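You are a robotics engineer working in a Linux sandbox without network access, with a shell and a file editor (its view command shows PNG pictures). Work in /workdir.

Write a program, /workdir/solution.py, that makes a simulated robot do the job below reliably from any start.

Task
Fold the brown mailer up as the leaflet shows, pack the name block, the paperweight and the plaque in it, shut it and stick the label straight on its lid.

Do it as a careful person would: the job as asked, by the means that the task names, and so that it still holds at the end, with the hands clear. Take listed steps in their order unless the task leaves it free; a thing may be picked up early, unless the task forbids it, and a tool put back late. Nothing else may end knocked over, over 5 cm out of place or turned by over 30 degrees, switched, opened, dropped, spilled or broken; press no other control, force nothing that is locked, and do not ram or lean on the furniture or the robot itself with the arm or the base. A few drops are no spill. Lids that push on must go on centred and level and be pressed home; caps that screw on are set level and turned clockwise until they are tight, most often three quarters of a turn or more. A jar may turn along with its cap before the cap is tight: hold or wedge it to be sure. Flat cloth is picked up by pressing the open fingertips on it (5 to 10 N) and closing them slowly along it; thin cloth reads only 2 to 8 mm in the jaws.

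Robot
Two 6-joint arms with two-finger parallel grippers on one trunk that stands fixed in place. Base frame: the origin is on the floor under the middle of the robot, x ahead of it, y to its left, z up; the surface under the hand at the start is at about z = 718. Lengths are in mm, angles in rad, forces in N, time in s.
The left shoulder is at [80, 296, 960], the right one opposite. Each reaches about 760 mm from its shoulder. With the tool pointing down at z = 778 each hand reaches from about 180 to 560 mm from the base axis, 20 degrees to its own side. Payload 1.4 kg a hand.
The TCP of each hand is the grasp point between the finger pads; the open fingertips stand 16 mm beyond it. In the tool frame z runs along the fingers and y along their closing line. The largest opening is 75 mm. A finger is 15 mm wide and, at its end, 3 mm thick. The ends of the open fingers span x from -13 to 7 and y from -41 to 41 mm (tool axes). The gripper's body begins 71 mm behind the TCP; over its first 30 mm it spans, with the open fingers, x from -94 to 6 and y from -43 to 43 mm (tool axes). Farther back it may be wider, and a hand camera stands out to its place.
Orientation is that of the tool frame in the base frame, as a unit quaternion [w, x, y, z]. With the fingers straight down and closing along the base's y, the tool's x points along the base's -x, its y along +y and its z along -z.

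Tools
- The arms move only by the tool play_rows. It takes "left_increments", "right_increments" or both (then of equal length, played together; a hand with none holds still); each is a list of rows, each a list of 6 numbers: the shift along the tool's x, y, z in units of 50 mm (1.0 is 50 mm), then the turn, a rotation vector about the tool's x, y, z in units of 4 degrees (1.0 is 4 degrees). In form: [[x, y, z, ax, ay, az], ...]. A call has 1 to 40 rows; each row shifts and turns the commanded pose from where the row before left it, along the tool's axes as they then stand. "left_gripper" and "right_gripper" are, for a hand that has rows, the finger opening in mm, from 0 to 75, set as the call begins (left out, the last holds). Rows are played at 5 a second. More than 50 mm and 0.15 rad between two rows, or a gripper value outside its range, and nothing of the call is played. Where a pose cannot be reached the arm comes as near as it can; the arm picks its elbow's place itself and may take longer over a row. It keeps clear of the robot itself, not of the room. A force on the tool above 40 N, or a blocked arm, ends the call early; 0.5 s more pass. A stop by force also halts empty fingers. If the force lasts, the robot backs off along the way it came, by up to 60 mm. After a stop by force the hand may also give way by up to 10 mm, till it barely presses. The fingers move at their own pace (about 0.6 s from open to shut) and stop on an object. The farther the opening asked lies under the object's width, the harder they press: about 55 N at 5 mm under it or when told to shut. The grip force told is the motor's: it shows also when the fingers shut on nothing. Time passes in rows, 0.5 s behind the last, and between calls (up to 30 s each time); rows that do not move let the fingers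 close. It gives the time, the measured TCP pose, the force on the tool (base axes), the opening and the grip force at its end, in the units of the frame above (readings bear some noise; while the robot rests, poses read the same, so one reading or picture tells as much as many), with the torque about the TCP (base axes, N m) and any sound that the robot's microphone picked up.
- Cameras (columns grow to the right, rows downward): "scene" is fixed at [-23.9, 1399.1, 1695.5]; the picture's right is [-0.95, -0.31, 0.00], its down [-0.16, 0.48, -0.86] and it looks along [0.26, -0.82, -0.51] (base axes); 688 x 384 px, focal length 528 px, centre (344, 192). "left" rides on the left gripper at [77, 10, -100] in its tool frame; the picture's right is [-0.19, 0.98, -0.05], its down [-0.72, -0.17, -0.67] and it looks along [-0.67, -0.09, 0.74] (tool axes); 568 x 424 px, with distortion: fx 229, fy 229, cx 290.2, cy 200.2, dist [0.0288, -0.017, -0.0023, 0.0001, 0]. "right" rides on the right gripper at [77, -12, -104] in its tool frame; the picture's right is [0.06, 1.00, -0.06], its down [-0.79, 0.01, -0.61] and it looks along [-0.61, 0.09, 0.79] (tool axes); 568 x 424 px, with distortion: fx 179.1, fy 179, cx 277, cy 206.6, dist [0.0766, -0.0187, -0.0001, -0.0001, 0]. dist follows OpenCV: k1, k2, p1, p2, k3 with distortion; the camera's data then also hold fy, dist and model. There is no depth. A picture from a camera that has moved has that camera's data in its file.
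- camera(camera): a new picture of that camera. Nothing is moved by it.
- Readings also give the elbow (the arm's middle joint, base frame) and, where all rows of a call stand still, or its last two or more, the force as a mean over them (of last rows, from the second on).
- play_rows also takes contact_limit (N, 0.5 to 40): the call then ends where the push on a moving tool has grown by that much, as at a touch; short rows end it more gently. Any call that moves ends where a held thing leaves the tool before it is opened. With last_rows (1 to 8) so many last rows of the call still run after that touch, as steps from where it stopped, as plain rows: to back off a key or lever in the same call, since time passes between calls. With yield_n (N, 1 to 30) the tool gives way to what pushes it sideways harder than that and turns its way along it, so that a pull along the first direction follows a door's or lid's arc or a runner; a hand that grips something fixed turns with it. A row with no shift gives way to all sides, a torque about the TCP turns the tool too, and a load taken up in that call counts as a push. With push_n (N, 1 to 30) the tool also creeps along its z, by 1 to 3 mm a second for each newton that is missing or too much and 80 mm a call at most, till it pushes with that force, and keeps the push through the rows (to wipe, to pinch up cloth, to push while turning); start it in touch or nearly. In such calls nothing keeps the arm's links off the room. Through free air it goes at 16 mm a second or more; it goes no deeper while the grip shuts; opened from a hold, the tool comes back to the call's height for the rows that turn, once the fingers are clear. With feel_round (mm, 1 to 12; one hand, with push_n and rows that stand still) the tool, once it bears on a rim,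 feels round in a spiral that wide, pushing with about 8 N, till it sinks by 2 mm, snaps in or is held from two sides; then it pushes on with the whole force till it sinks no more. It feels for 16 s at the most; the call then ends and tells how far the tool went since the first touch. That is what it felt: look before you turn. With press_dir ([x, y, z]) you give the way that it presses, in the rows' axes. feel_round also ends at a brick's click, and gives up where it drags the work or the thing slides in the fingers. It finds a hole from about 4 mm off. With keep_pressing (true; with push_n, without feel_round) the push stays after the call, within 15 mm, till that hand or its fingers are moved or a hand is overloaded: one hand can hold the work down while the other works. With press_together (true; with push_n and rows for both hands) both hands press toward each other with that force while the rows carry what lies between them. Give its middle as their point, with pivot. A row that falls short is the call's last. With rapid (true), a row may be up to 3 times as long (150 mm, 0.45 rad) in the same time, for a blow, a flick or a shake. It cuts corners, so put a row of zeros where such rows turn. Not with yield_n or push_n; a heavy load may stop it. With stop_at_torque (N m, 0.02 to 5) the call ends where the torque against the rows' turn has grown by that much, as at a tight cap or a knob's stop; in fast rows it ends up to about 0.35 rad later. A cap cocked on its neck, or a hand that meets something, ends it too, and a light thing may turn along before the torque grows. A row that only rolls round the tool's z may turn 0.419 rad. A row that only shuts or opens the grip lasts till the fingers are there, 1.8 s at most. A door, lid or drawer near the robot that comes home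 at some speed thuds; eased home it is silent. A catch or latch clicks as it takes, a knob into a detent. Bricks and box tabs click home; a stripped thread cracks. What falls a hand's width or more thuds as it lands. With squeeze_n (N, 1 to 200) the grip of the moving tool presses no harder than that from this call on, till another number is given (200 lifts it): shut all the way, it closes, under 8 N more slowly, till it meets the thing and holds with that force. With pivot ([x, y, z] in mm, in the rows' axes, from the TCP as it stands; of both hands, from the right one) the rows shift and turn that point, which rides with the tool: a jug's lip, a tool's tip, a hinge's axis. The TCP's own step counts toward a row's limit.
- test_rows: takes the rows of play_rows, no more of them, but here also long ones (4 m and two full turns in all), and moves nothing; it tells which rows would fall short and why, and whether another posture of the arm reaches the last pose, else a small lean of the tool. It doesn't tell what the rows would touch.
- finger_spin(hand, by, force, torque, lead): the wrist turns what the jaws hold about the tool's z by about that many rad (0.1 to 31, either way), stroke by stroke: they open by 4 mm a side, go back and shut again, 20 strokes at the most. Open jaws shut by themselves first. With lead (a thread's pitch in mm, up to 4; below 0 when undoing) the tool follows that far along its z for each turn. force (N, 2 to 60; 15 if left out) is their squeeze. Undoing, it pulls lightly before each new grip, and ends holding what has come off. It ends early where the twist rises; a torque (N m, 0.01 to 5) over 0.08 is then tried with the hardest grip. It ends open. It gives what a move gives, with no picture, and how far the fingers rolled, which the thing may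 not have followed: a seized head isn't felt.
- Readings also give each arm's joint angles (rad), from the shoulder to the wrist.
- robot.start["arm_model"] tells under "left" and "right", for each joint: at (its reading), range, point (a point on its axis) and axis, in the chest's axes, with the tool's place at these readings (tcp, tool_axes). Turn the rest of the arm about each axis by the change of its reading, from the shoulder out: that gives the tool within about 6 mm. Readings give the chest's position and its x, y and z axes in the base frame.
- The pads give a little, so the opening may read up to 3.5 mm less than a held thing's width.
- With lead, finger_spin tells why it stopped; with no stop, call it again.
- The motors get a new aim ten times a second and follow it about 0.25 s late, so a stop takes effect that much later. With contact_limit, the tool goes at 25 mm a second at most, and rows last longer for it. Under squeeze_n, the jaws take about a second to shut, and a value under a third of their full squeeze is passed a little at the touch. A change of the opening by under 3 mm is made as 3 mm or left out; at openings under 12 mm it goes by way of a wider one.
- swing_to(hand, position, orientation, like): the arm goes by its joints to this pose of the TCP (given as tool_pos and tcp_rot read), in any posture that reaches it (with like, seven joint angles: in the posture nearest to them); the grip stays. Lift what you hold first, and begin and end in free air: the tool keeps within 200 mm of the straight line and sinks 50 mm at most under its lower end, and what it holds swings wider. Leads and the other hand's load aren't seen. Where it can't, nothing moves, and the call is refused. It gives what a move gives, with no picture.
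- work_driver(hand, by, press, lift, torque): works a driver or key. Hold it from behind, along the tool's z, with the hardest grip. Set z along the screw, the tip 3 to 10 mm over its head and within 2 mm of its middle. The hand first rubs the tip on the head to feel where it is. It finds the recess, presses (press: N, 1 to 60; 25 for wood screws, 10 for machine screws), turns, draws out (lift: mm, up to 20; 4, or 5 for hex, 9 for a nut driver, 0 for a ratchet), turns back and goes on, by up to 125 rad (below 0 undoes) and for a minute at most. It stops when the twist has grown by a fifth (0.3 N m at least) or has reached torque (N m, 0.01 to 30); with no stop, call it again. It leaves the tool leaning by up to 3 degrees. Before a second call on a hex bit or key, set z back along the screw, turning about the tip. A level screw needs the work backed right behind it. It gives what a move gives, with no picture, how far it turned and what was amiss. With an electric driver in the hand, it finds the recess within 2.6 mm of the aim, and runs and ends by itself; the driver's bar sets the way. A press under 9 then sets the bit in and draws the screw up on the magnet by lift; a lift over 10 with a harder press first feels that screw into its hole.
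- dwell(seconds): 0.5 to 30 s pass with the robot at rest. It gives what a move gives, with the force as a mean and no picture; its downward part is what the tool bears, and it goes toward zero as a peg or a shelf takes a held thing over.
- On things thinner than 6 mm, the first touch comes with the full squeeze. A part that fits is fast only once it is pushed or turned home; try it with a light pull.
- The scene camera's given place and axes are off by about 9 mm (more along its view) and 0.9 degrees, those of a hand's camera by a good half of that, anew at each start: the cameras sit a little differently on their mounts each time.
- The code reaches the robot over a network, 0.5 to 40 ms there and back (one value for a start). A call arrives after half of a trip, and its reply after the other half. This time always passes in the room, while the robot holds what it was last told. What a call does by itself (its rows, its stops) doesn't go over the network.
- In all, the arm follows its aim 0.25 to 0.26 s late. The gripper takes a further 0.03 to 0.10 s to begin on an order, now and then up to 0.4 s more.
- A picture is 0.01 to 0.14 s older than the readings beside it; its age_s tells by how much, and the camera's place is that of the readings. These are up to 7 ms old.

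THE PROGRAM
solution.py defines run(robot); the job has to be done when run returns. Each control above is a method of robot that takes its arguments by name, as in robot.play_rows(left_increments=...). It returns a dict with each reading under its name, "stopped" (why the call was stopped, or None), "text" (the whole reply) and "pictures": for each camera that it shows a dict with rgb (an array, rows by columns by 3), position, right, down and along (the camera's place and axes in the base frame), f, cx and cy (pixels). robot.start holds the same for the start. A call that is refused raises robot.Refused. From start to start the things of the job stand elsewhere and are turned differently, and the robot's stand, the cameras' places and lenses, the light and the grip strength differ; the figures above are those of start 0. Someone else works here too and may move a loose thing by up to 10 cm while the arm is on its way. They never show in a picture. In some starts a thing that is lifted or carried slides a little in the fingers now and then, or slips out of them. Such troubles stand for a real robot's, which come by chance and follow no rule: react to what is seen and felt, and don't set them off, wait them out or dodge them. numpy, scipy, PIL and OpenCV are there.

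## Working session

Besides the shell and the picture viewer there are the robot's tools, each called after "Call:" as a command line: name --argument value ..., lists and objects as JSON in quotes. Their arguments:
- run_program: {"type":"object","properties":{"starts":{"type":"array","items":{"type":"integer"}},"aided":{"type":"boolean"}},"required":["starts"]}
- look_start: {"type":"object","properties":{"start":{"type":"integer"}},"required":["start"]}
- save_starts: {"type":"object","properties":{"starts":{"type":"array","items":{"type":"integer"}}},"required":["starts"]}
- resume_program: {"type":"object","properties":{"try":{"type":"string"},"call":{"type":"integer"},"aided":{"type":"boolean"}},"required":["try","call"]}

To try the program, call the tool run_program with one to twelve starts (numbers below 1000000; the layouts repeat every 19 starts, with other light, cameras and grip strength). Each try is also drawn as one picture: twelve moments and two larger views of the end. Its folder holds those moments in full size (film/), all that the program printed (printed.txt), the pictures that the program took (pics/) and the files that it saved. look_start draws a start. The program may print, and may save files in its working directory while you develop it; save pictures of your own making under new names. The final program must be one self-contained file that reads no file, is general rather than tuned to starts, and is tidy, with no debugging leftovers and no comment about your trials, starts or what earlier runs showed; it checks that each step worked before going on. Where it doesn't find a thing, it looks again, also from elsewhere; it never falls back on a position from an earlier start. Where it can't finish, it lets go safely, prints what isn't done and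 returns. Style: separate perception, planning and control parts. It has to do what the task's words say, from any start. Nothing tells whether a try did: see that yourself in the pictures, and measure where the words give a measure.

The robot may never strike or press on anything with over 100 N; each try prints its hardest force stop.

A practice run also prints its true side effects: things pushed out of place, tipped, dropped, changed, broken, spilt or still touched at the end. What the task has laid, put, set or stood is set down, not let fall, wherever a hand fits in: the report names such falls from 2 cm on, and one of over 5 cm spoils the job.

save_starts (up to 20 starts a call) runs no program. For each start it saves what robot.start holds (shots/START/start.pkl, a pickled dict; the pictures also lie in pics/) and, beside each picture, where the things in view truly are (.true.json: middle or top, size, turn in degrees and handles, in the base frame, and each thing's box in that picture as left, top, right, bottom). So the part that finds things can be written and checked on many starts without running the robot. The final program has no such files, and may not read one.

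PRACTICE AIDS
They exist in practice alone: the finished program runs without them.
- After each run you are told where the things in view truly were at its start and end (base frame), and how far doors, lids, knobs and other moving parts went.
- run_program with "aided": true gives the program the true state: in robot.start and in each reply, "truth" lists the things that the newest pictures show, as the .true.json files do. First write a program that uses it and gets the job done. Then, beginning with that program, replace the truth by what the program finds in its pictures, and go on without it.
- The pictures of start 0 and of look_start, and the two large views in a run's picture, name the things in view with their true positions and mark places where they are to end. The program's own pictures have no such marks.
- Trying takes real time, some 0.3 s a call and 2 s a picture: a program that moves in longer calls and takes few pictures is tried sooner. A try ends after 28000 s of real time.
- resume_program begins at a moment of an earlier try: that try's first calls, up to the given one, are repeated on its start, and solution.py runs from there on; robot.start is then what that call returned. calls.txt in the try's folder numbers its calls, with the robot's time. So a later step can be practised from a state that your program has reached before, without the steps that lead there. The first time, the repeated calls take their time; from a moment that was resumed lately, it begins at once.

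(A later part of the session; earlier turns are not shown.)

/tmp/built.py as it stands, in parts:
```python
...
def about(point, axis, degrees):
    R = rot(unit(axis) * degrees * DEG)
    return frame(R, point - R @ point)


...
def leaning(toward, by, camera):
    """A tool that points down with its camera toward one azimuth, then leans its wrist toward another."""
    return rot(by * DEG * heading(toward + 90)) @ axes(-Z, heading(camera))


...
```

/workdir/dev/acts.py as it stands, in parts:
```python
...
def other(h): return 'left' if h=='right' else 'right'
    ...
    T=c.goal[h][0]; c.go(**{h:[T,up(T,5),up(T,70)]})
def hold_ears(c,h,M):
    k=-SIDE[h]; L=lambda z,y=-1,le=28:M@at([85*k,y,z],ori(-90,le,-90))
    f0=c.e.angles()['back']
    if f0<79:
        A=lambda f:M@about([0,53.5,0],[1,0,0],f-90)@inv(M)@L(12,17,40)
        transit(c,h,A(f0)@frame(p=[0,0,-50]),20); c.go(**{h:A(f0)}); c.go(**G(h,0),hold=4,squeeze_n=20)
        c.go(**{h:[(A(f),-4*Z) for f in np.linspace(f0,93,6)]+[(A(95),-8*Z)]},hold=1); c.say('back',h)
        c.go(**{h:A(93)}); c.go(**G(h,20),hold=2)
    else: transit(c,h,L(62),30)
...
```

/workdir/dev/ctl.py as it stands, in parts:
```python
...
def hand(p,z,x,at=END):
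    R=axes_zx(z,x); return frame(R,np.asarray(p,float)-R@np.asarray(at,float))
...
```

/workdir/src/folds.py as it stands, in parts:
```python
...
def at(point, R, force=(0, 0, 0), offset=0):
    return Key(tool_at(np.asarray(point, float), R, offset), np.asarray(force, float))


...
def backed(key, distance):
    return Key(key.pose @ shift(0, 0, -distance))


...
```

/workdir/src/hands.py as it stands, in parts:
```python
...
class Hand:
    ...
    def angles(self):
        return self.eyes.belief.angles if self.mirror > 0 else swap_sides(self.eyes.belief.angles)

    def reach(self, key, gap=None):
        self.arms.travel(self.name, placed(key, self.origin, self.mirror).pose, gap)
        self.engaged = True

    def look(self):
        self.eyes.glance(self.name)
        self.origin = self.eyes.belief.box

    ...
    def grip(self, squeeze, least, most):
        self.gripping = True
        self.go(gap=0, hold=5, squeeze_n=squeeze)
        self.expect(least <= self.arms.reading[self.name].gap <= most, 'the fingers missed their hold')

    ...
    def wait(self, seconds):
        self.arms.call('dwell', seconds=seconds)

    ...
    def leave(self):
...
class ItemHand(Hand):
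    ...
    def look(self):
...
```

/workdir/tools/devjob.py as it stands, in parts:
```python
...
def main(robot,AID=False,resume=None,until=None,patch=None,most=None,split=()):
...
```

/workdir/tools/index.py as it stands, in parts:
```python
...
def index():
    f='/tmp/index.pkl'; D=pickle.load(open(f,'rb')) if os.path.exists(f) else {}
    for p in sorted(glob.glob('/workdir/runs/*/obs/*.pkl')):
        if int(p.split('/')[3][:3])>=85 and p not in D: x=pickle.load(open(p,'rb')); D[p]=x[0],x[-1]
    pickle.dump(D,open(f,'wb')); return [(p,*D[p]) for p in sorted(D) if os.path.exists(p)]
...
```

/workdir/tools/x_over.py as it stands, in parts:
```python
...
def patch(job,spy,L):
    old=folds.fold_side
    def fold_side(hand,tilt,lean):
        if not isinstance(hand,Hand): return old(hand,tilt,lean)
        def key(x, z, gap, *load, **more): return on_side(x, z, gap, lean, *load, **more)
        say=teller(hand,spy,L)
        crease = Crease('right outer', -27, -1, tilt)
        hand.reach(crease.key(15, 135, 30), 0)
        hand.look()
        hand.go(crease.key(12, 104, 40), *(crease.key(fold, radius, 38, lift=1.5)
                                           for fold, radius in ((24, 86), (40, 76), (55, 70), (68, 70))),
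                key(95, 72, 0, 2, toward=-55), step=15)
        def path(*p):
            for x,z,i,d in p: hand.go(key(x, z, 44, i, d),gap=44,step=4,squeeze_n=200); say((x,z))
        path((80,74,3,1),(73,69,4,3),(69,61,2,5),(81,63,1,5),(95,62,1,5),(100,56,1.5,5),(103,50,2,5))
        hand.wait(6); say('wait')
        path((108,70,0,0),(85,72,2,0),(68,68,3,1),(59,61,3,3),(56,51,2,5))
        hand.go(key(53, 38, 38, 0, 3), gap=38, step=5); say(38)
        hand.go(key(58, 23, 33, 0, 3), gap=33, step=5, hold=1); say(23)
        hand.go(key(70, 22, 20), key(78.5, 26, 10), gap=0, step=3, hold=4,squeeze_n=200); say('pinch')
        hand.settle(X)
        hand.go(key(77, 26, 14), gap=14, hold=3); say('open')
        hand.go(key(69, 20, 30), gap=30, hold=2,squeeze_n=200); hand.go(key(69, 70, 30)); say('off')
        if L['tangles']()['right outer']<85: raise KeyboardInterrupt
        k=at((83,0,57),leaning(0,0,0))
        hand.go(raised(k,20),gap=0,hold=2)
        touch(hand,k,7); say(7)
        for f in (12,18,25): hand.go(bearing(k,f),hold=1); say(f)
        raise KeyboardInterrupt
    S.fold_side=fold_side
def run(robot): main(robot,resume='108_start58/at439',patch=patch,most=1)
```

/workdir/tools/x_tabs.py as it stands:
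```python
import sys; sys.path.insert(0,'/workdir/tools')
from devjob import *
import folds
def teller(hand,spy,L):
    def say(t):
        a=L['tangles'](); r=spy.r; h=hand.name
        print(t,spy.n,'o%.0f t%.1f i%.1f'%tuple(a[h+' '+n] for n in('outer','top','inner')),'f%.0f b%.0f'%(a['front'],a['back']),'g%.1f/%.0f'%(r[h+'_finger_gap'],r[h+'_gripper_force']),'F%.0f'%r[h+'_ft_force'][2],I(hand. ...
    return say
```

Call:
resume_program --try "108_start58" --call 439 --aided true

```text
start 58: the program ran to its end; ended at 1269 s after 66 calls; force stops 0; side effects: none; picture: runs/123_start58/film.png
truly, at the start (base frame, mm): brown mailer middle [268.0, 51.0, 714.0], turned -99.0 degrees; name block middle [263.0, 327.0, 722.0], turned -121.0 degrees; brown mailer inside top [272.0, 50.0, 716.0], turned -99.0 degrees; paperweight middle [461.0, 191.0, 721.0], turned -138.0 degrees; plaque middle [355.0, 290.0, 721.0], turned -44.0 degrees; label middle [353.0, -410.0, 788.0], turned -89.0 degrees; brown mailer right outer wall middle [250.0, -64.0, 714.0], turned to -0.0 degrees (shut 90.0, open 0.0); brown mailer right wall top middle [246.0, -94.0, 714.0], turned to 0.0 degrees (shut 90.0, open 0.0); brown mailer right back ear middle [330.0, -68.0, 714.0], turned to 0.0 degrees (shut 90.0, open 0.0); brown mailer right inner wall middle [241.0, -124.0, 714.0], turned to 0.0 degrees (shut 90.0, open 0.0); brown mailer right front ear middle [173.0, -44.0, 714.0], turned to -0.0 degrees (shut 90.0, open 0.0); brown mailer back wall middle [348.0, 39.0, 714.0], turned to -0.0 degrees (shut 90.0, open 0.0); brown mailer front wall middle [188.0, 63.0, 714.0], turned to 0.0 degrees (shut 90.0, open 0.0); brown mailer left inner wall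 middle [295.0, 226.0, 714.0], turned to 0.0 degrees (shut 90.0, open 0.0); brown mailer left wall top middle [290.0, 196.0, 714.0], turned to 0.0 degrees (shut 90.0, open 0.0); brown mailer right lid wing middle [413.0, -69.0, 714.0], turned to 0.0 degrees (shut 90.0, open 0.0)
truly, at the end (base frame, mm): brown mailer middle [430.0, 49.0, 714.0], turned -90.0 degrees; name block middle [263.0, 327.0, 722.0], turned -121.0 degrees; brown mailer inside top [434.0, 49.0, 716.0], turned -90.0 degrees; paperweight middle [437.0, 427.0, 721.0], turned -142.0 degrees; plaque middle [355.0, 290.0, 721.0], turned -44.0 degrees; label middle [353.0, -410.0, 788.0], turned -89.0 degrees; label feeder middle [396.0, -409.0, 750.0], turned -89.0 degrees; brown mailer left inner wall middle [430.0, 215.0, 758.0], turned to 1.2 degrees (shut 90.0, open 0.0); brown mailer left wall top middle [430.0, 190.0, 739.0], turned to 11.3 degrees (shut 90.0, open 0.0); brown mailer left front ear middle [398.0, 134.0, 741.0], turned to 89.9 degrees (shut 90.0, open 0.0); brown mailer left lid wing middle [519.0, 146.0, 813.0], turned to 0.0 degrees (shut 90.0, open 0.0); brown mailer left outer wall middle [430.0, 163.0, 726.0], turned to 24.9 degrees (shut 90.0, open 0.0); brown mailer left back ear middle [464.0, 135.0, 743.0], turned to 87.0 degrees (shut 90.0, open 0.0); brown mailer right wall top middle [429.0, -72.0, 760.0], turned to 58.7 degrees (shut 90.0, open 0.0); brown mailer front wall middle [375.0, 50.0, 741.0], turned to 87.1 degrees (shut 90.0, open 0.0); brown mailer right inner wall middle [429.0, -44.0, 768.0], turned to 59.2 degrees (shut 90.0, open 0.0)
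truly, parts that move: brown mailer right outer wall turns from 90 (shut) to 0 (open) degrees: -0 at the start, -0 to 91.2 on the way, 51.2 at the end; brown mailer right wall top turns from 90 (shut) to 0 (open) degrees: 0 at the start, 0 to 106 on the way, 58.7 at the end; brown mailer right back ear turns from 90 (shut) to 0 (open) degrees: 0 at the start, 0 to 96 on the way, 85.6 at the end; brown mailer right inner wall turns from 90 (shut) to 0 (open) degrees: 0 at the start, 0 to 112.2 on the way, 59.2 at the end; brown mailer right front ear turns from 90 (shut) to 0 (open) degrees: -0 at the start, -0 to 97.8 on the way, 88.8 at the end; brown mailer back wall turns from 90 (shut) to 0 (open) degrees: -0 at the start, -0 to 92 on the way, 82.7 at the end; brown mailer front wall turns from 90 (shut) to 0 (open) degrees: 0 at the start, 0 to 91.6 on the way, 87.1 at the end; brown mailer left inner wall turns from 90 (shut) to 0 (open) degrees: 0 at the start, 0 to 2.1 on the way, 1.2 at the end
over e98,96 [429,45,-90,0] 464 o91 t69.3 i8.9 f83 b81 g0.0/38 F5 [-5,-1,0] 
over e89,85 [429,45,-90,0] 465 o34 t105.9 i7.4 f83 b81 g0.0/38 F4 [2,-1,-3] 
free e89,85 [429,45,-90,0] 467 o43 t61.5 i1.5 f83 b81 g0.0/39 F-0 [0,0,-1] 
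ears e89,86 [430,43,-90,0] 475 o43 t61.4 i1.5 f91 b81 g0.0/38 F-1 [0,0,-1] 
up e90,90 [429,44,-90,0] 478 o90 t61.9 i1.2 f91 b81 g71.9/1 F1 [-5,-1,1] 
44 e90,90 [429,48,-91,0] 479 o89 t61.9 i1.2 f91 b81 g43.9/0 F2 [-8,-1,4] 
46 e90,90 [429,48,-91,0] 480 o90 t69.6 i44.8 f92 b81 g44.1/1 F5 [-6,-11,-4] 
38 e90,90 [429,48,-91,0] 481 o90 t70.4 i55.2 f92 b81 g38.2/0 F4 [-8,-2,0] 
23 e90,90 [429,48,-91,0] 482 o90 t71.6 i76.7 f92 b81 g33.5/1 F3 [-6,0,0] 
pinch e90,90 [429,47,-90,0] 483 o90 t67.8 i112.2 f92 b81 g8.6/51 F-5 [-5,1,-2] 
open e90,90 [429,46,-90,0] 484 o90 t70.3 i108.2 f92 b81 g13.3/3 F4 [-1,-2,-1] 
  stroke e90,90 [430,46,-90,0] 488 o90 t69.6 i110.4 f92 b81 g12.7/1 F2 [3,-2,-4] 
off e90,90 [429,46,-90,0] 490 o90 t70.0 i105.7 f92 b81 g29.8/0 F-2 [1,-1,-1] 
7 e90,90 [429,46,-90,0] 493 o89 t74.3 i87.8 f92 b81 g0.0/39 F11 [-3,-1,-1] 
12 e89,89 [429,46,-90,0] 494 o89 t75.1 i85.3 f92 b81 g0.0/39 F14 [-1,-2,-2] 
18 e89,89 [429,46,-90,0] 495 o89 t84.8 i79.8 f92 b81 g0.0/40 F12 [-1,-4,-4] 
25 e89,89 [429,46,-90,0] 496 o89 t85.6 i79.7 f92 b81 g0.0/40 F24 [2,-6,-7] 
left e89,89 [430,49,-90,0] 501 o89 t58.7 i59.2 f87 b83 g0.0/39 F-2 [0,-2,-1]
```

```bash
cd /workdir && cp solution.py tools/x_123.py && cat > solution.py <<'E'
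import sys; sys.path.insert(0,'/workdir/tools')
from x_tabs import *
import steps as S
def patch(job,spy,L):
    def right_walls(hand, lean):
        say=teller(hand,spy,L) if isinstance(hand,Hand) else lambda t:0
        for end, point, ln in (('front',(85,-22,26),20),('back',(85,17,12),40)):
            def key(fold, force=0):
                T = about(PANELS[end].hinge, X*PANELS[end].outward[1], fold - 90) @ at(point, leaning(-90, ln, -90)).pose
                return Key(T, -force * Z)
            hand.reach(backed(key(hand.angles[end]), 60), 24)
            hand.look()
            hand.go(key(hand.angles[end])); say(end)
            hand.grip(30, 1, 9)
            hand.go(key(84, 4), key(93, 4), key(97, 10), hold=2); say('bent')
            hand.wait(25); say('waited')
            hand.go(key(93))
            hand.go(gap=24, hold=4); say('open')
            hand.go(backed(key(88), 60)); say('off')
        hand.wait(30); say('30'); hand.wait(30); say('60')
        if isinstance(hand,Hand): raise KeyboardInterrupt
    folds.right_walls=right_walls
def run(robot): main(robot,resume='108_start58/at439',patch=patch,most=1)
E
sed -i "s/'f%.0f b%.0f'/'f%.1f b%.1f'/" tools/x_tabs.py
```

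```text
(no output)
```

Call:
resume_program --try "108_start58" --call 439 --aided true

```text
start 58: the program ran to its end; ended at 1293 s after 25 calls; force stops 0; side effects: none; picture: runs/124_start58/film.png
truly, at the start (base frame, mm): brown mailer middle [268.0, 51.0, 714.0], turned -99.0 degrees; name block middle [263.0, 327.0, 722.0], turned -121.0 degrees; brown mailer inside top [272.0, 50.0, 716.0], turned -99.0 degrees; paperweight middle [461.0, 191.0, 721.0], turned -138.0 degrees; plaque middle [355.0, 290.0, 721.0], turned -44.0 degrees; label middle [353.0, -410.0, 788.0], turned -89.0 degrees; brown mailer right outer wall middle [250.0, -64.0, 714.0], turned to -0.0 degrees (shut 90.0, open 0.0); brown mailer right wall top middle [246.0, -94.0, 714.0], turned to 0.0 degrees (shut 90.0, open 0.0); brown mailer right back ear middle [330.0, -68.0, 714.0], turned to 0.0 degrees (shut 90.0, open 0.0); brown mailer right inner wall middle [241.0, -124.0, 714.0], turned to 0.0 degrees (shut 90.0, open 0.0); brown mailer right front ear middle [173.0, -44.0, 714.0], turned to -0.0 degrees (shut 90.0, open 0.0); brown mailer back wall middle [348.0, 39.0, 714.0], turned to -0.0 degrees (shut 90.0, open 0.0); brown mailer front wall middle [188.0, 63.0, 714.0], turned to 0.0 degrees (shut 90.0, open 0.0); brown mailer left inner wall middle [295.0, 226.0, 714.0], turned to 0.0 degrees (shut 90.0, open 0.0); brown mailer left wall top middle [290.0, 196.0, 714.0], turned to 0.0 degrees (shut 90.0, open 0.0); brown mailer right lid wing middle [413.0, -69.0, 714.0], turned to 0.0 degrees (shut 90.0, open 0.0)
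truly, at the end (base frame, mm): brown mailer middle [427.0, 40.0, 714.0], turned -89.0 degrees; name block middle [263.0, 327.0, 722.0], turned -121.0 degrees; brown mailer inside top [431.0, 40.0, 716.0], turned -89.0 degrees; paperweight middle [437.0, 427.0, 721.0], turned -142.0 degrees; plaque middle [355.0, 290.0, 721.0], turned -44.0 degrees; label middle [353.0, -410.0, 788.0], turned -89.0 degrees; label feeder middle [396.0, -409.0, 750.0], turned -89.0 degrees; brown mailer left inner wall middle [424.0, 201.0, 764.0], turned to 2.0 degrees (shut 90.0, open 0.0); brown mailer left wall top middle [425.0, 179.0, 743.0], turned to 12.8 degrees (shut 90.0, open 0.0); brown mailer left front ear middle [394.0, 125.0, 741.0], turned to 89.2 degrees (shut 90.0, open 0.0); brown mailer left lid wing middle [516.0, 138.0, 812.0], turned to 0.0 degrees (shut 90.0, open 0.0); brown mailer left outer wall middle [425.0, 153.0, 728.0], turned to 29.0 degrees (shut 90.0, open 0.0); brown mailer right inner wall middle [429.0, -127.0, 754.0], turned to 0.4 degrees (shut 90.0, open 0.0); brown mailer left back ear middle [460.0, 127.0, 743.0], turned to 87.0 degrees (shut 90.0, open 0.0); brown mailer right wall top middle [429.0, -102.0, 736.0], turned to 12.8 degrees (shut 90.0, open 0.0); brown mailer front wall middle [372.0, 39.0, 741.0], turned to 87.1 degrees (shut 90.0, open 0.0)
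truly, parts that move: brown mailer right outer wall turns from 90 (shut) to 0 (open) degrees: -0 at the start, -0 to 23.6 on the way, 23.6 at the end; brown mailer right wall top turns from 90 (shut) to 0 (open) degrees: 0 at the start, 0 to 12.8 on the way, 12.8 at the end; brown mailer right back ear turns from 90 (shut) to 0 (open) degrees: 0 at the start, 0 to 87.2 on the way, 85.3 at the end; brown mailer right inner wall turns from 90 (shut) to 0 (open) degrees: 0 at the start, 0 to 0.4 on the way, 0.4 at the end; brown mailer right front ear turns from 90 (shut) to 0 (open) degrees: -0 at the start, -0 to 89.1 on the way, 89 at the end; brown mailer back wall turns from 90 (shut) to 0 (open) degrees: -0 at the start, -0 to 92.7 on the way, 81.5 at the end; brown mailer front wall turns from 90 (shut) to 0 (open) degrees: 0 at the start, 0 to 92.7 on the way, 87.1 at the end; brown mailer left inner wall turns from 90 (shut) to 0 (open) degrees: 0 at the start, 0 to 2.1 on the way, 2 at the end
front 444 o32 t12.9 i2.1 f79.2 b70.7 g23.9/0 F2 [-1,2,-1] 
bent 446 o32 t12.9 i2.0 f92.7 b70.8 g2.3/32 F14 [1,-5,-1] 
waited 447 o32 t12.9 i2.0 f92.7 b70.8 g2.3/32 F13 [1,-5,-1] 
open 449 o32 t12.9 i2.0 f87.2 b70.8 g24.3/0 F-2 [-1,0,0] 
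off 450 o32 t12.9 i2.0 f87.2 b70.8 g24.3/0 F-2 [2,-1,-2] 
back 453 o32 t12.9 i2.0 f87.2 b70.8 g24.3/0 F2 [0,1,0] 
bent 455 o32 t12.9 i2.0 f87.1 b92.3 g2.3/27 F16 [0,0,1] 
waited 456 o32 t12.9 i2.0 f87.1 b92.7 g2.3/26 F15 [0,1,1] 
open 458 o29 t12.8 i2.0 f87.1 b81.5 g24.4/0 F-2 [-1,1,2] 
off 459 o29 t12.8 i2.0 f87.1 b81.5 g24.4/0 F-2 [0,-3,-3] 
30 460 o29 t12.8 i2.0 f87.1 b81.5 g24.4/0 F-2 [0,-3,-3] 
60 461 o29 t12.8 i2.0 f87.1 b81.5 g24.4/0 F-3 [0,-3,-3]
```

```bash
cd /workdir && python - <<'E'
s=open('tools/x_123.py').read()
a=s.index("def hold_ears"); b=s.index("def patch")
s=s[:a]+'''def hold_ears(hand, lean):
    for end, point, ln in (('front',(85,-22,26),20),('back',(85,17,12),40)):
        def key(fold, force=0):
            T = about(PANELS[end].hinge, X*PANELS[end].outward[1], fold - 90) @ at(point, leaning(-90, ln, -90)).pose
            return Key(T, -force * Z)
        hand.reach(backed(key(hand.angles[end]), 60), 24)
        hand.look()
        hand.go(key(hand.angles[end]))
        hand.grip(40, 1, 9)
        hand.go(key(84, 4), key(93, 4), key(95, 12), hold=4)
        if end=='front':
            hand.go(key(93))
            hand.go(gap=24, hold=4)
            hand.go(backed(key(88), 60))
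'''+s[b:]
s=s.replace("    old=folds.fold_side\n","    old=folds.fold_side; folds.right_walls=lambda *a:0\n")
open('solution.py','w').write(s)
E
```

```text
(no output)
```

Call:
resume_program --try "108_start58" --call 439 --aided true

```text
start 58: the program ran to its end; ended at 1253 s after 57 calls; force stops 0; side effects: none; picture: runs/125_start58/film.png
truly, at the start (base frame, mm): brown mailer middle [268.0, 51.0, 714.0], turned -99.0 degrees; name block middle [263.0, 327.0, 722.0], turned -121.0 degrees; brown mailer inside top [272.0, 50.0, 716.0], turned -99.0 degrees; paperweight middle [461.0, 191.0, 721.0], turned -138.0 degrees; plaque middle [355.0, 290.0, 721.0], turned -44.0 degrees; label middle [353.0, -410.0, 788.0], turned -89.0 degrees; brown mailer right outer wall middle [250.0, -64.0, 714.0], turned to -0.0 degrees (shut 90.0, open 0.0); brown mailer right wall top middle [246.0, -94.0, 714.0], turned to 0.0 degrees (shut 90.0, open 0.0); brown mailer right back ear middle [330.0, -68.0, 714.0], turned to 0.0 degrees (shut 90.0, open 0.0); brown mailer right inner wall middle [241.0, -124.0, 714.0], turned to 0.0 degrees (shut 90.0, open 0.0); brown mailer right front ear middle [173.0, -44.0, 714.0], turned to -0.0 degrees (shut 90.0, open 0.0); brown mailer back wall middle [348.0, 39.0, 714.0], turned to -0.0 degrees (shut 90.0, open 0.0); brown mailer front wall middle [188.0, 63.0, 714.0], turned to 0.0 degrees (shut 90.0, open 0.0); brown mailer left inner wall middle [295.0, 226.0, 714.0], turned to 0.0 degrees (shut 90.0, open 0.0); brown mailer left wall top middle [290.0, 196.0, 714.0], turned to 0.0 degrees (shut 90.0, open 0.0); brown mailer right lid wing middle [413.0, -69.0, 714.0], turned to 0.0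 degrees (shut 90.0, open 0.0)
truly, at the end (base frame, mm): brown mailer middle [430.0, 40.0, 714.0], turned -90.0 degrees; name block middle [263.0, 327.0, 722.0], turned -121.0 degrees; brown mailer inside top [434.0, 40.0, 716.0], turned -90.0 degrees; paperweight middle [437.0, 427.0, 721.0], turned -142.0 degrees; plaque middle [355.0, 290.0, 721.0], turned -44.0 degrees; label middle [353.0, -410.0, 788.0], turned -89.0 degrees; label feeder middle [396.0, -409.0, 750.0], turned -89.0 degrees; brown mailer left inner wall middle [429.0, 206.0, 757.0], turned to 1.0 degrees (shut 90.0, open 0.0); brown mailer left wall top middle [429.0, 181.0, 739.0], turned to 11.0 degrees (shut 90.0, open 0.0); brown mailer left lid wing middle [505.0, 138.0, 816.0], turned to 0.0 degrees (shut 90.0, open 0.0); brown mailer left front ear middle [398.0, 125.0, 742.0], turned to 89.1 degrees (shut 90.0, open 0.0); brown mailer left outer wall middle [430.0, 154.0, 726.0], turned to 24.7 degrees (shut 90.0, open 0.0); brown mailer left back ear middle [459.0, 127.0, 740.0], turned to 87.1 degrees (shut 90.0, open 0.0); brown mailer right wall top middle [431.0, -45.0, 770.0], turned to 72.0 degrees (shut 90.0, open 0.0); brown mailer tuck flap middle [539.0, 41.0, 884.0], turned to -1.3 degrees (shut 90.0, open 0.0); brown mailer right lid wing middle [506.0, -56.0, 816.0], turned to 0.0 degrees (shut 90.0, open 0.0)
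truly, parts that move: brown mailer right outer wall turns from 90 (shut) to 0 (open) degrees: -0 at the start, -0 to 94.3 on the way, 89.7 at the end; brown mailer right wall top turns from 90 (shut) to 0 (open) degrees: 0 at the start, 0 to 108.9 on the way, 72 at the end; brown mailer right back ear turns from 90 (shut) to 0 (open) degrees: 0 at the start, 0 to 108.4 on the way, 89.5 at the end; brown mailer right inner wall turns from 90 (shut) to 0 (open) degrees: 0 at the start, 0 to 112.6 on the way, 106.9 at the end; brown mailer right front ear turns from 90 (shut) to 0 (open) degrees: -0 at the start, -0 to 117.2 on the way, 89.5 at the end; brown mailer back wall turns from 90 (shut) to 0 (open) degrees: -0 at the start, -0 to 91.7 on the way, 91.5 at the end; brown mailer front wall turns from 90 (shut) to 0 (open) degrees: 0 at the start, 0 to 92.7 on the way, 86 at the end; brown mailer left inner wall turns from 90 (shut) to 0 (open) degrees: 0 at the start, 0 to 2.1 on the way, 1 at the end
over e117,108 [428,41,-90,0] 450 o94 t58.2 i9.8 f78.9 b71.3 g0.0/38 F7 [-2,-1,1] 
over e89,78 [428,41,-90,0] 451 o38 t108.7 i3.4 f78.9 b71.9 g0.0/38 F8 [4,-1,-2] 
free e89,78 [428,41,-90,0] 453 o46 t63.3 i1.5 f78.9 b71.9 g0.0/38 F-2 [-1,0,-1] 
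ears e89,88 [427,38,-90,0] 469 o45 t63.1 i1.5 f87.2 b71.9 g0.0/39 F-2 [-1,0,-1] 
up e90,90 [427,39,-90,1] 472 o90 t63.7 i1.2 f87.2 b71.9 g72.2/2 F1 [-1,-1,0] 
44 e90,90 [427,39,-90,1] 473 o90 t63.7 i1.2 f87.2 b71.9 g44.5/2 F1 [-1,-2,1] 
46 e90,90 [428,39,-89,0] 474 o90 t68.3 i48.0 f87.1 b71.9 g44.6/2 F7 [1,-15,-5] 
38 e90,90 [428,40,-89,0] 475 o90 t69.3 i60.4 f87.1 b71.9 g37.8/2 F3 [0,-8,-3] 
23 e90,90 [428,40,-89,0] 476 o90 t71.8 i76.6 f87.1 b71.9 g33.8/0 F3 [1,-2,-2] 
pinch e90,90 [429,41,-89,0] 477 o90 t67.4 i112.6 f87.1 b71.9 g8.5/51 F-4 [0,-1,-4] 
open e90,90 [429,41,-89,0] 478 o90 t69.7 i110.3 f87.1 b71.9 g12.2/7 F3 [-1,-2,-1] 
  stroke e90,90 [429,41,-89,0] 479 o90 t70.1 i109.9 f87.1 b71.9 g11.6/4 F8 [3,1,0] 
off e90,90 [429,41,-89,0] 481 o90 t70.5 i108.3 f87.1 b71.9 g29.6/0 F-3 [2,-3,-1] 
7 e89,90 [429,41,-89,0] 484 o90 t72.0 i106.9 f87.1 b71.9 g0.0/39 F9 [-1,-2,-1] 
12 e89,90 [429,41,-89,0] 485 o90 t72.0 i106.9 f87.1 b71.9 g0.0/39 F15 [-1,-3,-2] 
18 e89,90 [429,41,-89,0] 486 o90 t72.5 i106.4 f87.1 b71.9 g0.0/40 F20 [2,-4,-4] 
25 e89,90 [429,41,-89,0] 487 o90 t72.9 i106.0 f87.1 b71.9 g0.0/40 F25 [3,-8,-7] 
left e90,90 [430,40,-90,0] 492 o90 t72.0 i106.9 f86.0 b91.5 g0.0/39 F-1 [0,-2,-1]
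```

```bash
cd /workdir && python - <<'E'
s=open('solution.py').read()
s=s.replace("if end=='front':","if 1:").replace("folds.right_walls=lambda *a:0","folds.right_walls=hold_ears")
a=s.index("        other=Hand"); b=s.index("        hand.go(backed(crease.key(25")
s=s[:a]+s[b:]
s=s.replace("; other.leave()","").replace("squeeze_n=200); hand.look()","squeeze_n=200)")
open('solution.py','w').write(s)
E
```

```text
(no output)
```

Call:
resume_program --try "108_start58" --call 439 --aided true

```text
start 58: the program ran to its end; ended at 1251 s after 56 calls; force stops 0; side effects: none; picture: runs/126_start58/film.png
truly, at the start (base frame, mm): brown mailer middle [268.0, 51.0, 714.0], turned -99.0 degrees; name block middle [263.0, 327.0, 722.0], turned -121.0 degrees; brown mailer inside top [272.0, 50.0, 716.0], turned -99.0 degrees; paperweight middle [461.0, 191.0, 721.0], turned -138.0 degrees; plaque middle [355.0, 290.0, 721.0], turned -44.0 degrees; label middle [353.0, -410.0, 788.0], turned -89.0 degrees; brown mailer right outer wall middle [250.0, -64.0, 714.0], turned to -0.0 degrees (shut 90.0, open 0.0); brown mailer right wall top middle [246.0, -94.0, 714.0], turned to 0.0 degrees (shut 90.0, open 0.0); brown mailer right back ear middle [330.0, -68.0, 714.0], turned to 0.0 degrees (shut 90.0, open 0.0); brown mailer right inner wall middle [241.0, -124.0, 714.0], turned to 0.0 degrees (shut 90.0, open 0.0); brown mailer right front ear middle [173.0, -44.0, 714.0], turned to -0.0 degrees (shut 90.0, open 0.0); brown mailer back wall middle [348.0, 39.0, 714.0], turned to -0.0 degrees (shut 90.0, open 0.0); brown mailer front wall middle [188.0, 63.0, 714.0], turned to 0.0 degrees (shut 90.0, open 0.0); brown mailer left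 inner wall middle [295.0, 226.0, 714.0], turned to 0.0 degrees (shut 90.0, open 0.0); brown mailer left wall top middle [290.0, 196.0, 714.0], turned to 0.0 degrees (shut 90.0, open 0.0); brown mailer right lid wing middle [413.0, -69.0, 714.0], turned to 0.0 degrees (shut 90.0, open 0.0)
truly, at the end (base frame, mm): brown mailer middle [428.0, 41.0, 714.0], turned -89.0 degrees; name block middle [263.0, 327.0, 722.0], turned -121.0 degrees; brown mailer inside top [432.0, 41.0, 716.0], turned -89.0 degrees; paperweight middle [437.0, 427.0, 721.0], turned -142.0 degrees; plaque middle [355.0, 290.0, 721.0], turned -44.0 degrees; label middle [353.0, -410.0, 788.0], turned -89.0 degrees; label feeder middle [396.0, -409.0, 750.0], turned -89.0 degrees; brown mailer left inner wall middle [424.0, 207.0, 756.0], turned to 0.8 degrees (shut 90.0, open 0.0); brown mailer left wall top middle [425.0, 182.0, 739.0], turned to 10.6 degrees (shut 90.0, open 0.0); brown mailer left lid wing middle [506.0, 140.0, 816.0], turned to 0.0 degrees (shut 90.0, open 0.0); brown mailer left front ear middle [395.0, 126.0, 741.0], turned to 87.0 degrees (shut 90.0, open 0.0); brown mailer left outer wall middle [425.0, 154.0, 725.0], turned to 24.2 degrees (shut 90.0, open 0.0); brown mailer left back ear middle [457.0, 128.0, 741.0], turned to 86.9 degrees (shut 90.0, open 0.0); brown mailer right wall top middle [430.0, -44.0, 769.0], turned to 95.0 degrees (shut 90.0, open 0.0); brown mailer tuck flap middle [543.0, 44.0, 882.0], turned to -1.3 degrees (shut 90.0, open 0.0); brown mailer front wall middle [373.0, 40.0, 741.0], turned to 87.6 degrees (shut 90.0, open 0.0)
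truly, parts that move: brown mailer right outer wall turns from 90 (shut) to 0 (open) degrees: -0 at the start, -0 to 91.7 on the way, 89.5 at the end; brown mailer right wall top turns from 90 (shut) to 0 (open) degrees: 0 at the start, 0 to 110.4 on the way, 95 at the end; brown mailer right back ear turns from 90 (shut) to 0 (open) degrees: 0 at the start, 0 to 99.8 on the way, 89.4 at the end; brown mailer right inner wall turns from 90 (shut) to 0 (open) degrees: 0 at the start, 0 to 111.5 on the way, 85.5 at the end; brown mailer right front ear turns from 90 (shut) to 0 (open) degrees: -0 at the start, -0 to 109.4 on the way, 89.4 at the end; brown mailer back wall turns from 90 (shut) to 0 (open) degrees: -0 at the start, -0 to 92.7 on the way, 87.8 at the end; brown mailer front wall turns from 90 (shut) to 0 (open) degrees: 0 at the start, 0 to 92.7 on the way, 87.6 at the end; brown mailer left inner wall turns from 90 (shut) to 0 (open) degrees: 0 at the start, 0 to 2.1 on the way, 0.8 at the end
over e102,96 [428,39,-88,0] 466 o91 t72.2 i9.6 f84.9 b80.8 g0.0/38 F6 [0,-1,-1] 
over e89,77 [428,39,-88,0] 467 o38 t110.1 i3.7 f84.9 b81.8 g0.0/38 F8 [5,1,-1] 
free e89,77 [428,39,-88,0] 469 o46 t64.2 i1.5 f84.9 b80.7 g0.0/38 F-1 [-1,0,-1] 
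up e100,97 [428,39,-88,0] 471 o91 t60.7 i1.3 f84.6 b77.6 g72.3/2 F-1 [-1,-2,-1] 
44 e109,98 [428,40,-89,0] 472 o92 t60.2 i1.3 f84.4 b77.7 g44.5/1 F2 [-2,-2,2] 
46 e106,100 [428,40,-89,0] 473 o92 t71.0 i43.8 f84.5 b79.0 g44.3/0 F6 [0,-15,-5] 
38 e90,96 [428,40,-89,0] 474 o90 t69.7 i60.3 f84.5 b79.0 g37.8/1 F3 [-1,-5,-4] 
23 e89,92 [428,40,-89,0] 475 o89 t69.2 i77.6 f84.4 b79.3 g33.3/1 F4 [0,-1,-1] 
pinch e90,90 [428,40,-89,0] 476 o90 t68.4 i111.5 f84.4 b80.3 g8.6/42 F-4 [1,-1,-4] 
open e90,90 [428,40,-89,0] 477 o90 t69.2 i109.3 f84.3 b81.2 g13.3/4 F3 [-1,-2,-2] 
  stroke e90,90 [428,41,-89,0] 481 o90 t75.8 i104.5 f84.3 b82.1 g12.7/1 F1 [2,0,-3] 
off e89,90 [428,41,-89,0] 483 o90 t77.7 i101.4 f84.3 b82.4 g29.8/0 F-1 [0,-1,-1] 
7 e90,90 [428,41,-89,0] 486 o90 t85.9 i94.6 f85.2 b87.8 g0.0/39 F9 [-2,-1,-1] CLICK
12 e90,90 [428,41,-89,0] 487 o90 t89.7 i90.8 f85.2 b87.8 g0.0/40 F11 [-1,-2,-2] CLICK
18 e89,90 [428,41,-89,0] 488 o90 t95.0 i85.5 f85.2 b87.8 g0.0/39 F20 [0,-3,-4] CLICK
25 e89,90 [428,41,-89,0] 489 o90 t95.0 i85.5 f85.2 b87.8 g0.0/40 F26 [2,-7,-7] CLICK
left e89,89 [428,41,-89,0] 491 o90 t95.0 i85.5 f85.3 b87.8 g0.0/39 F-2 [1,0,-2] CLICK
```

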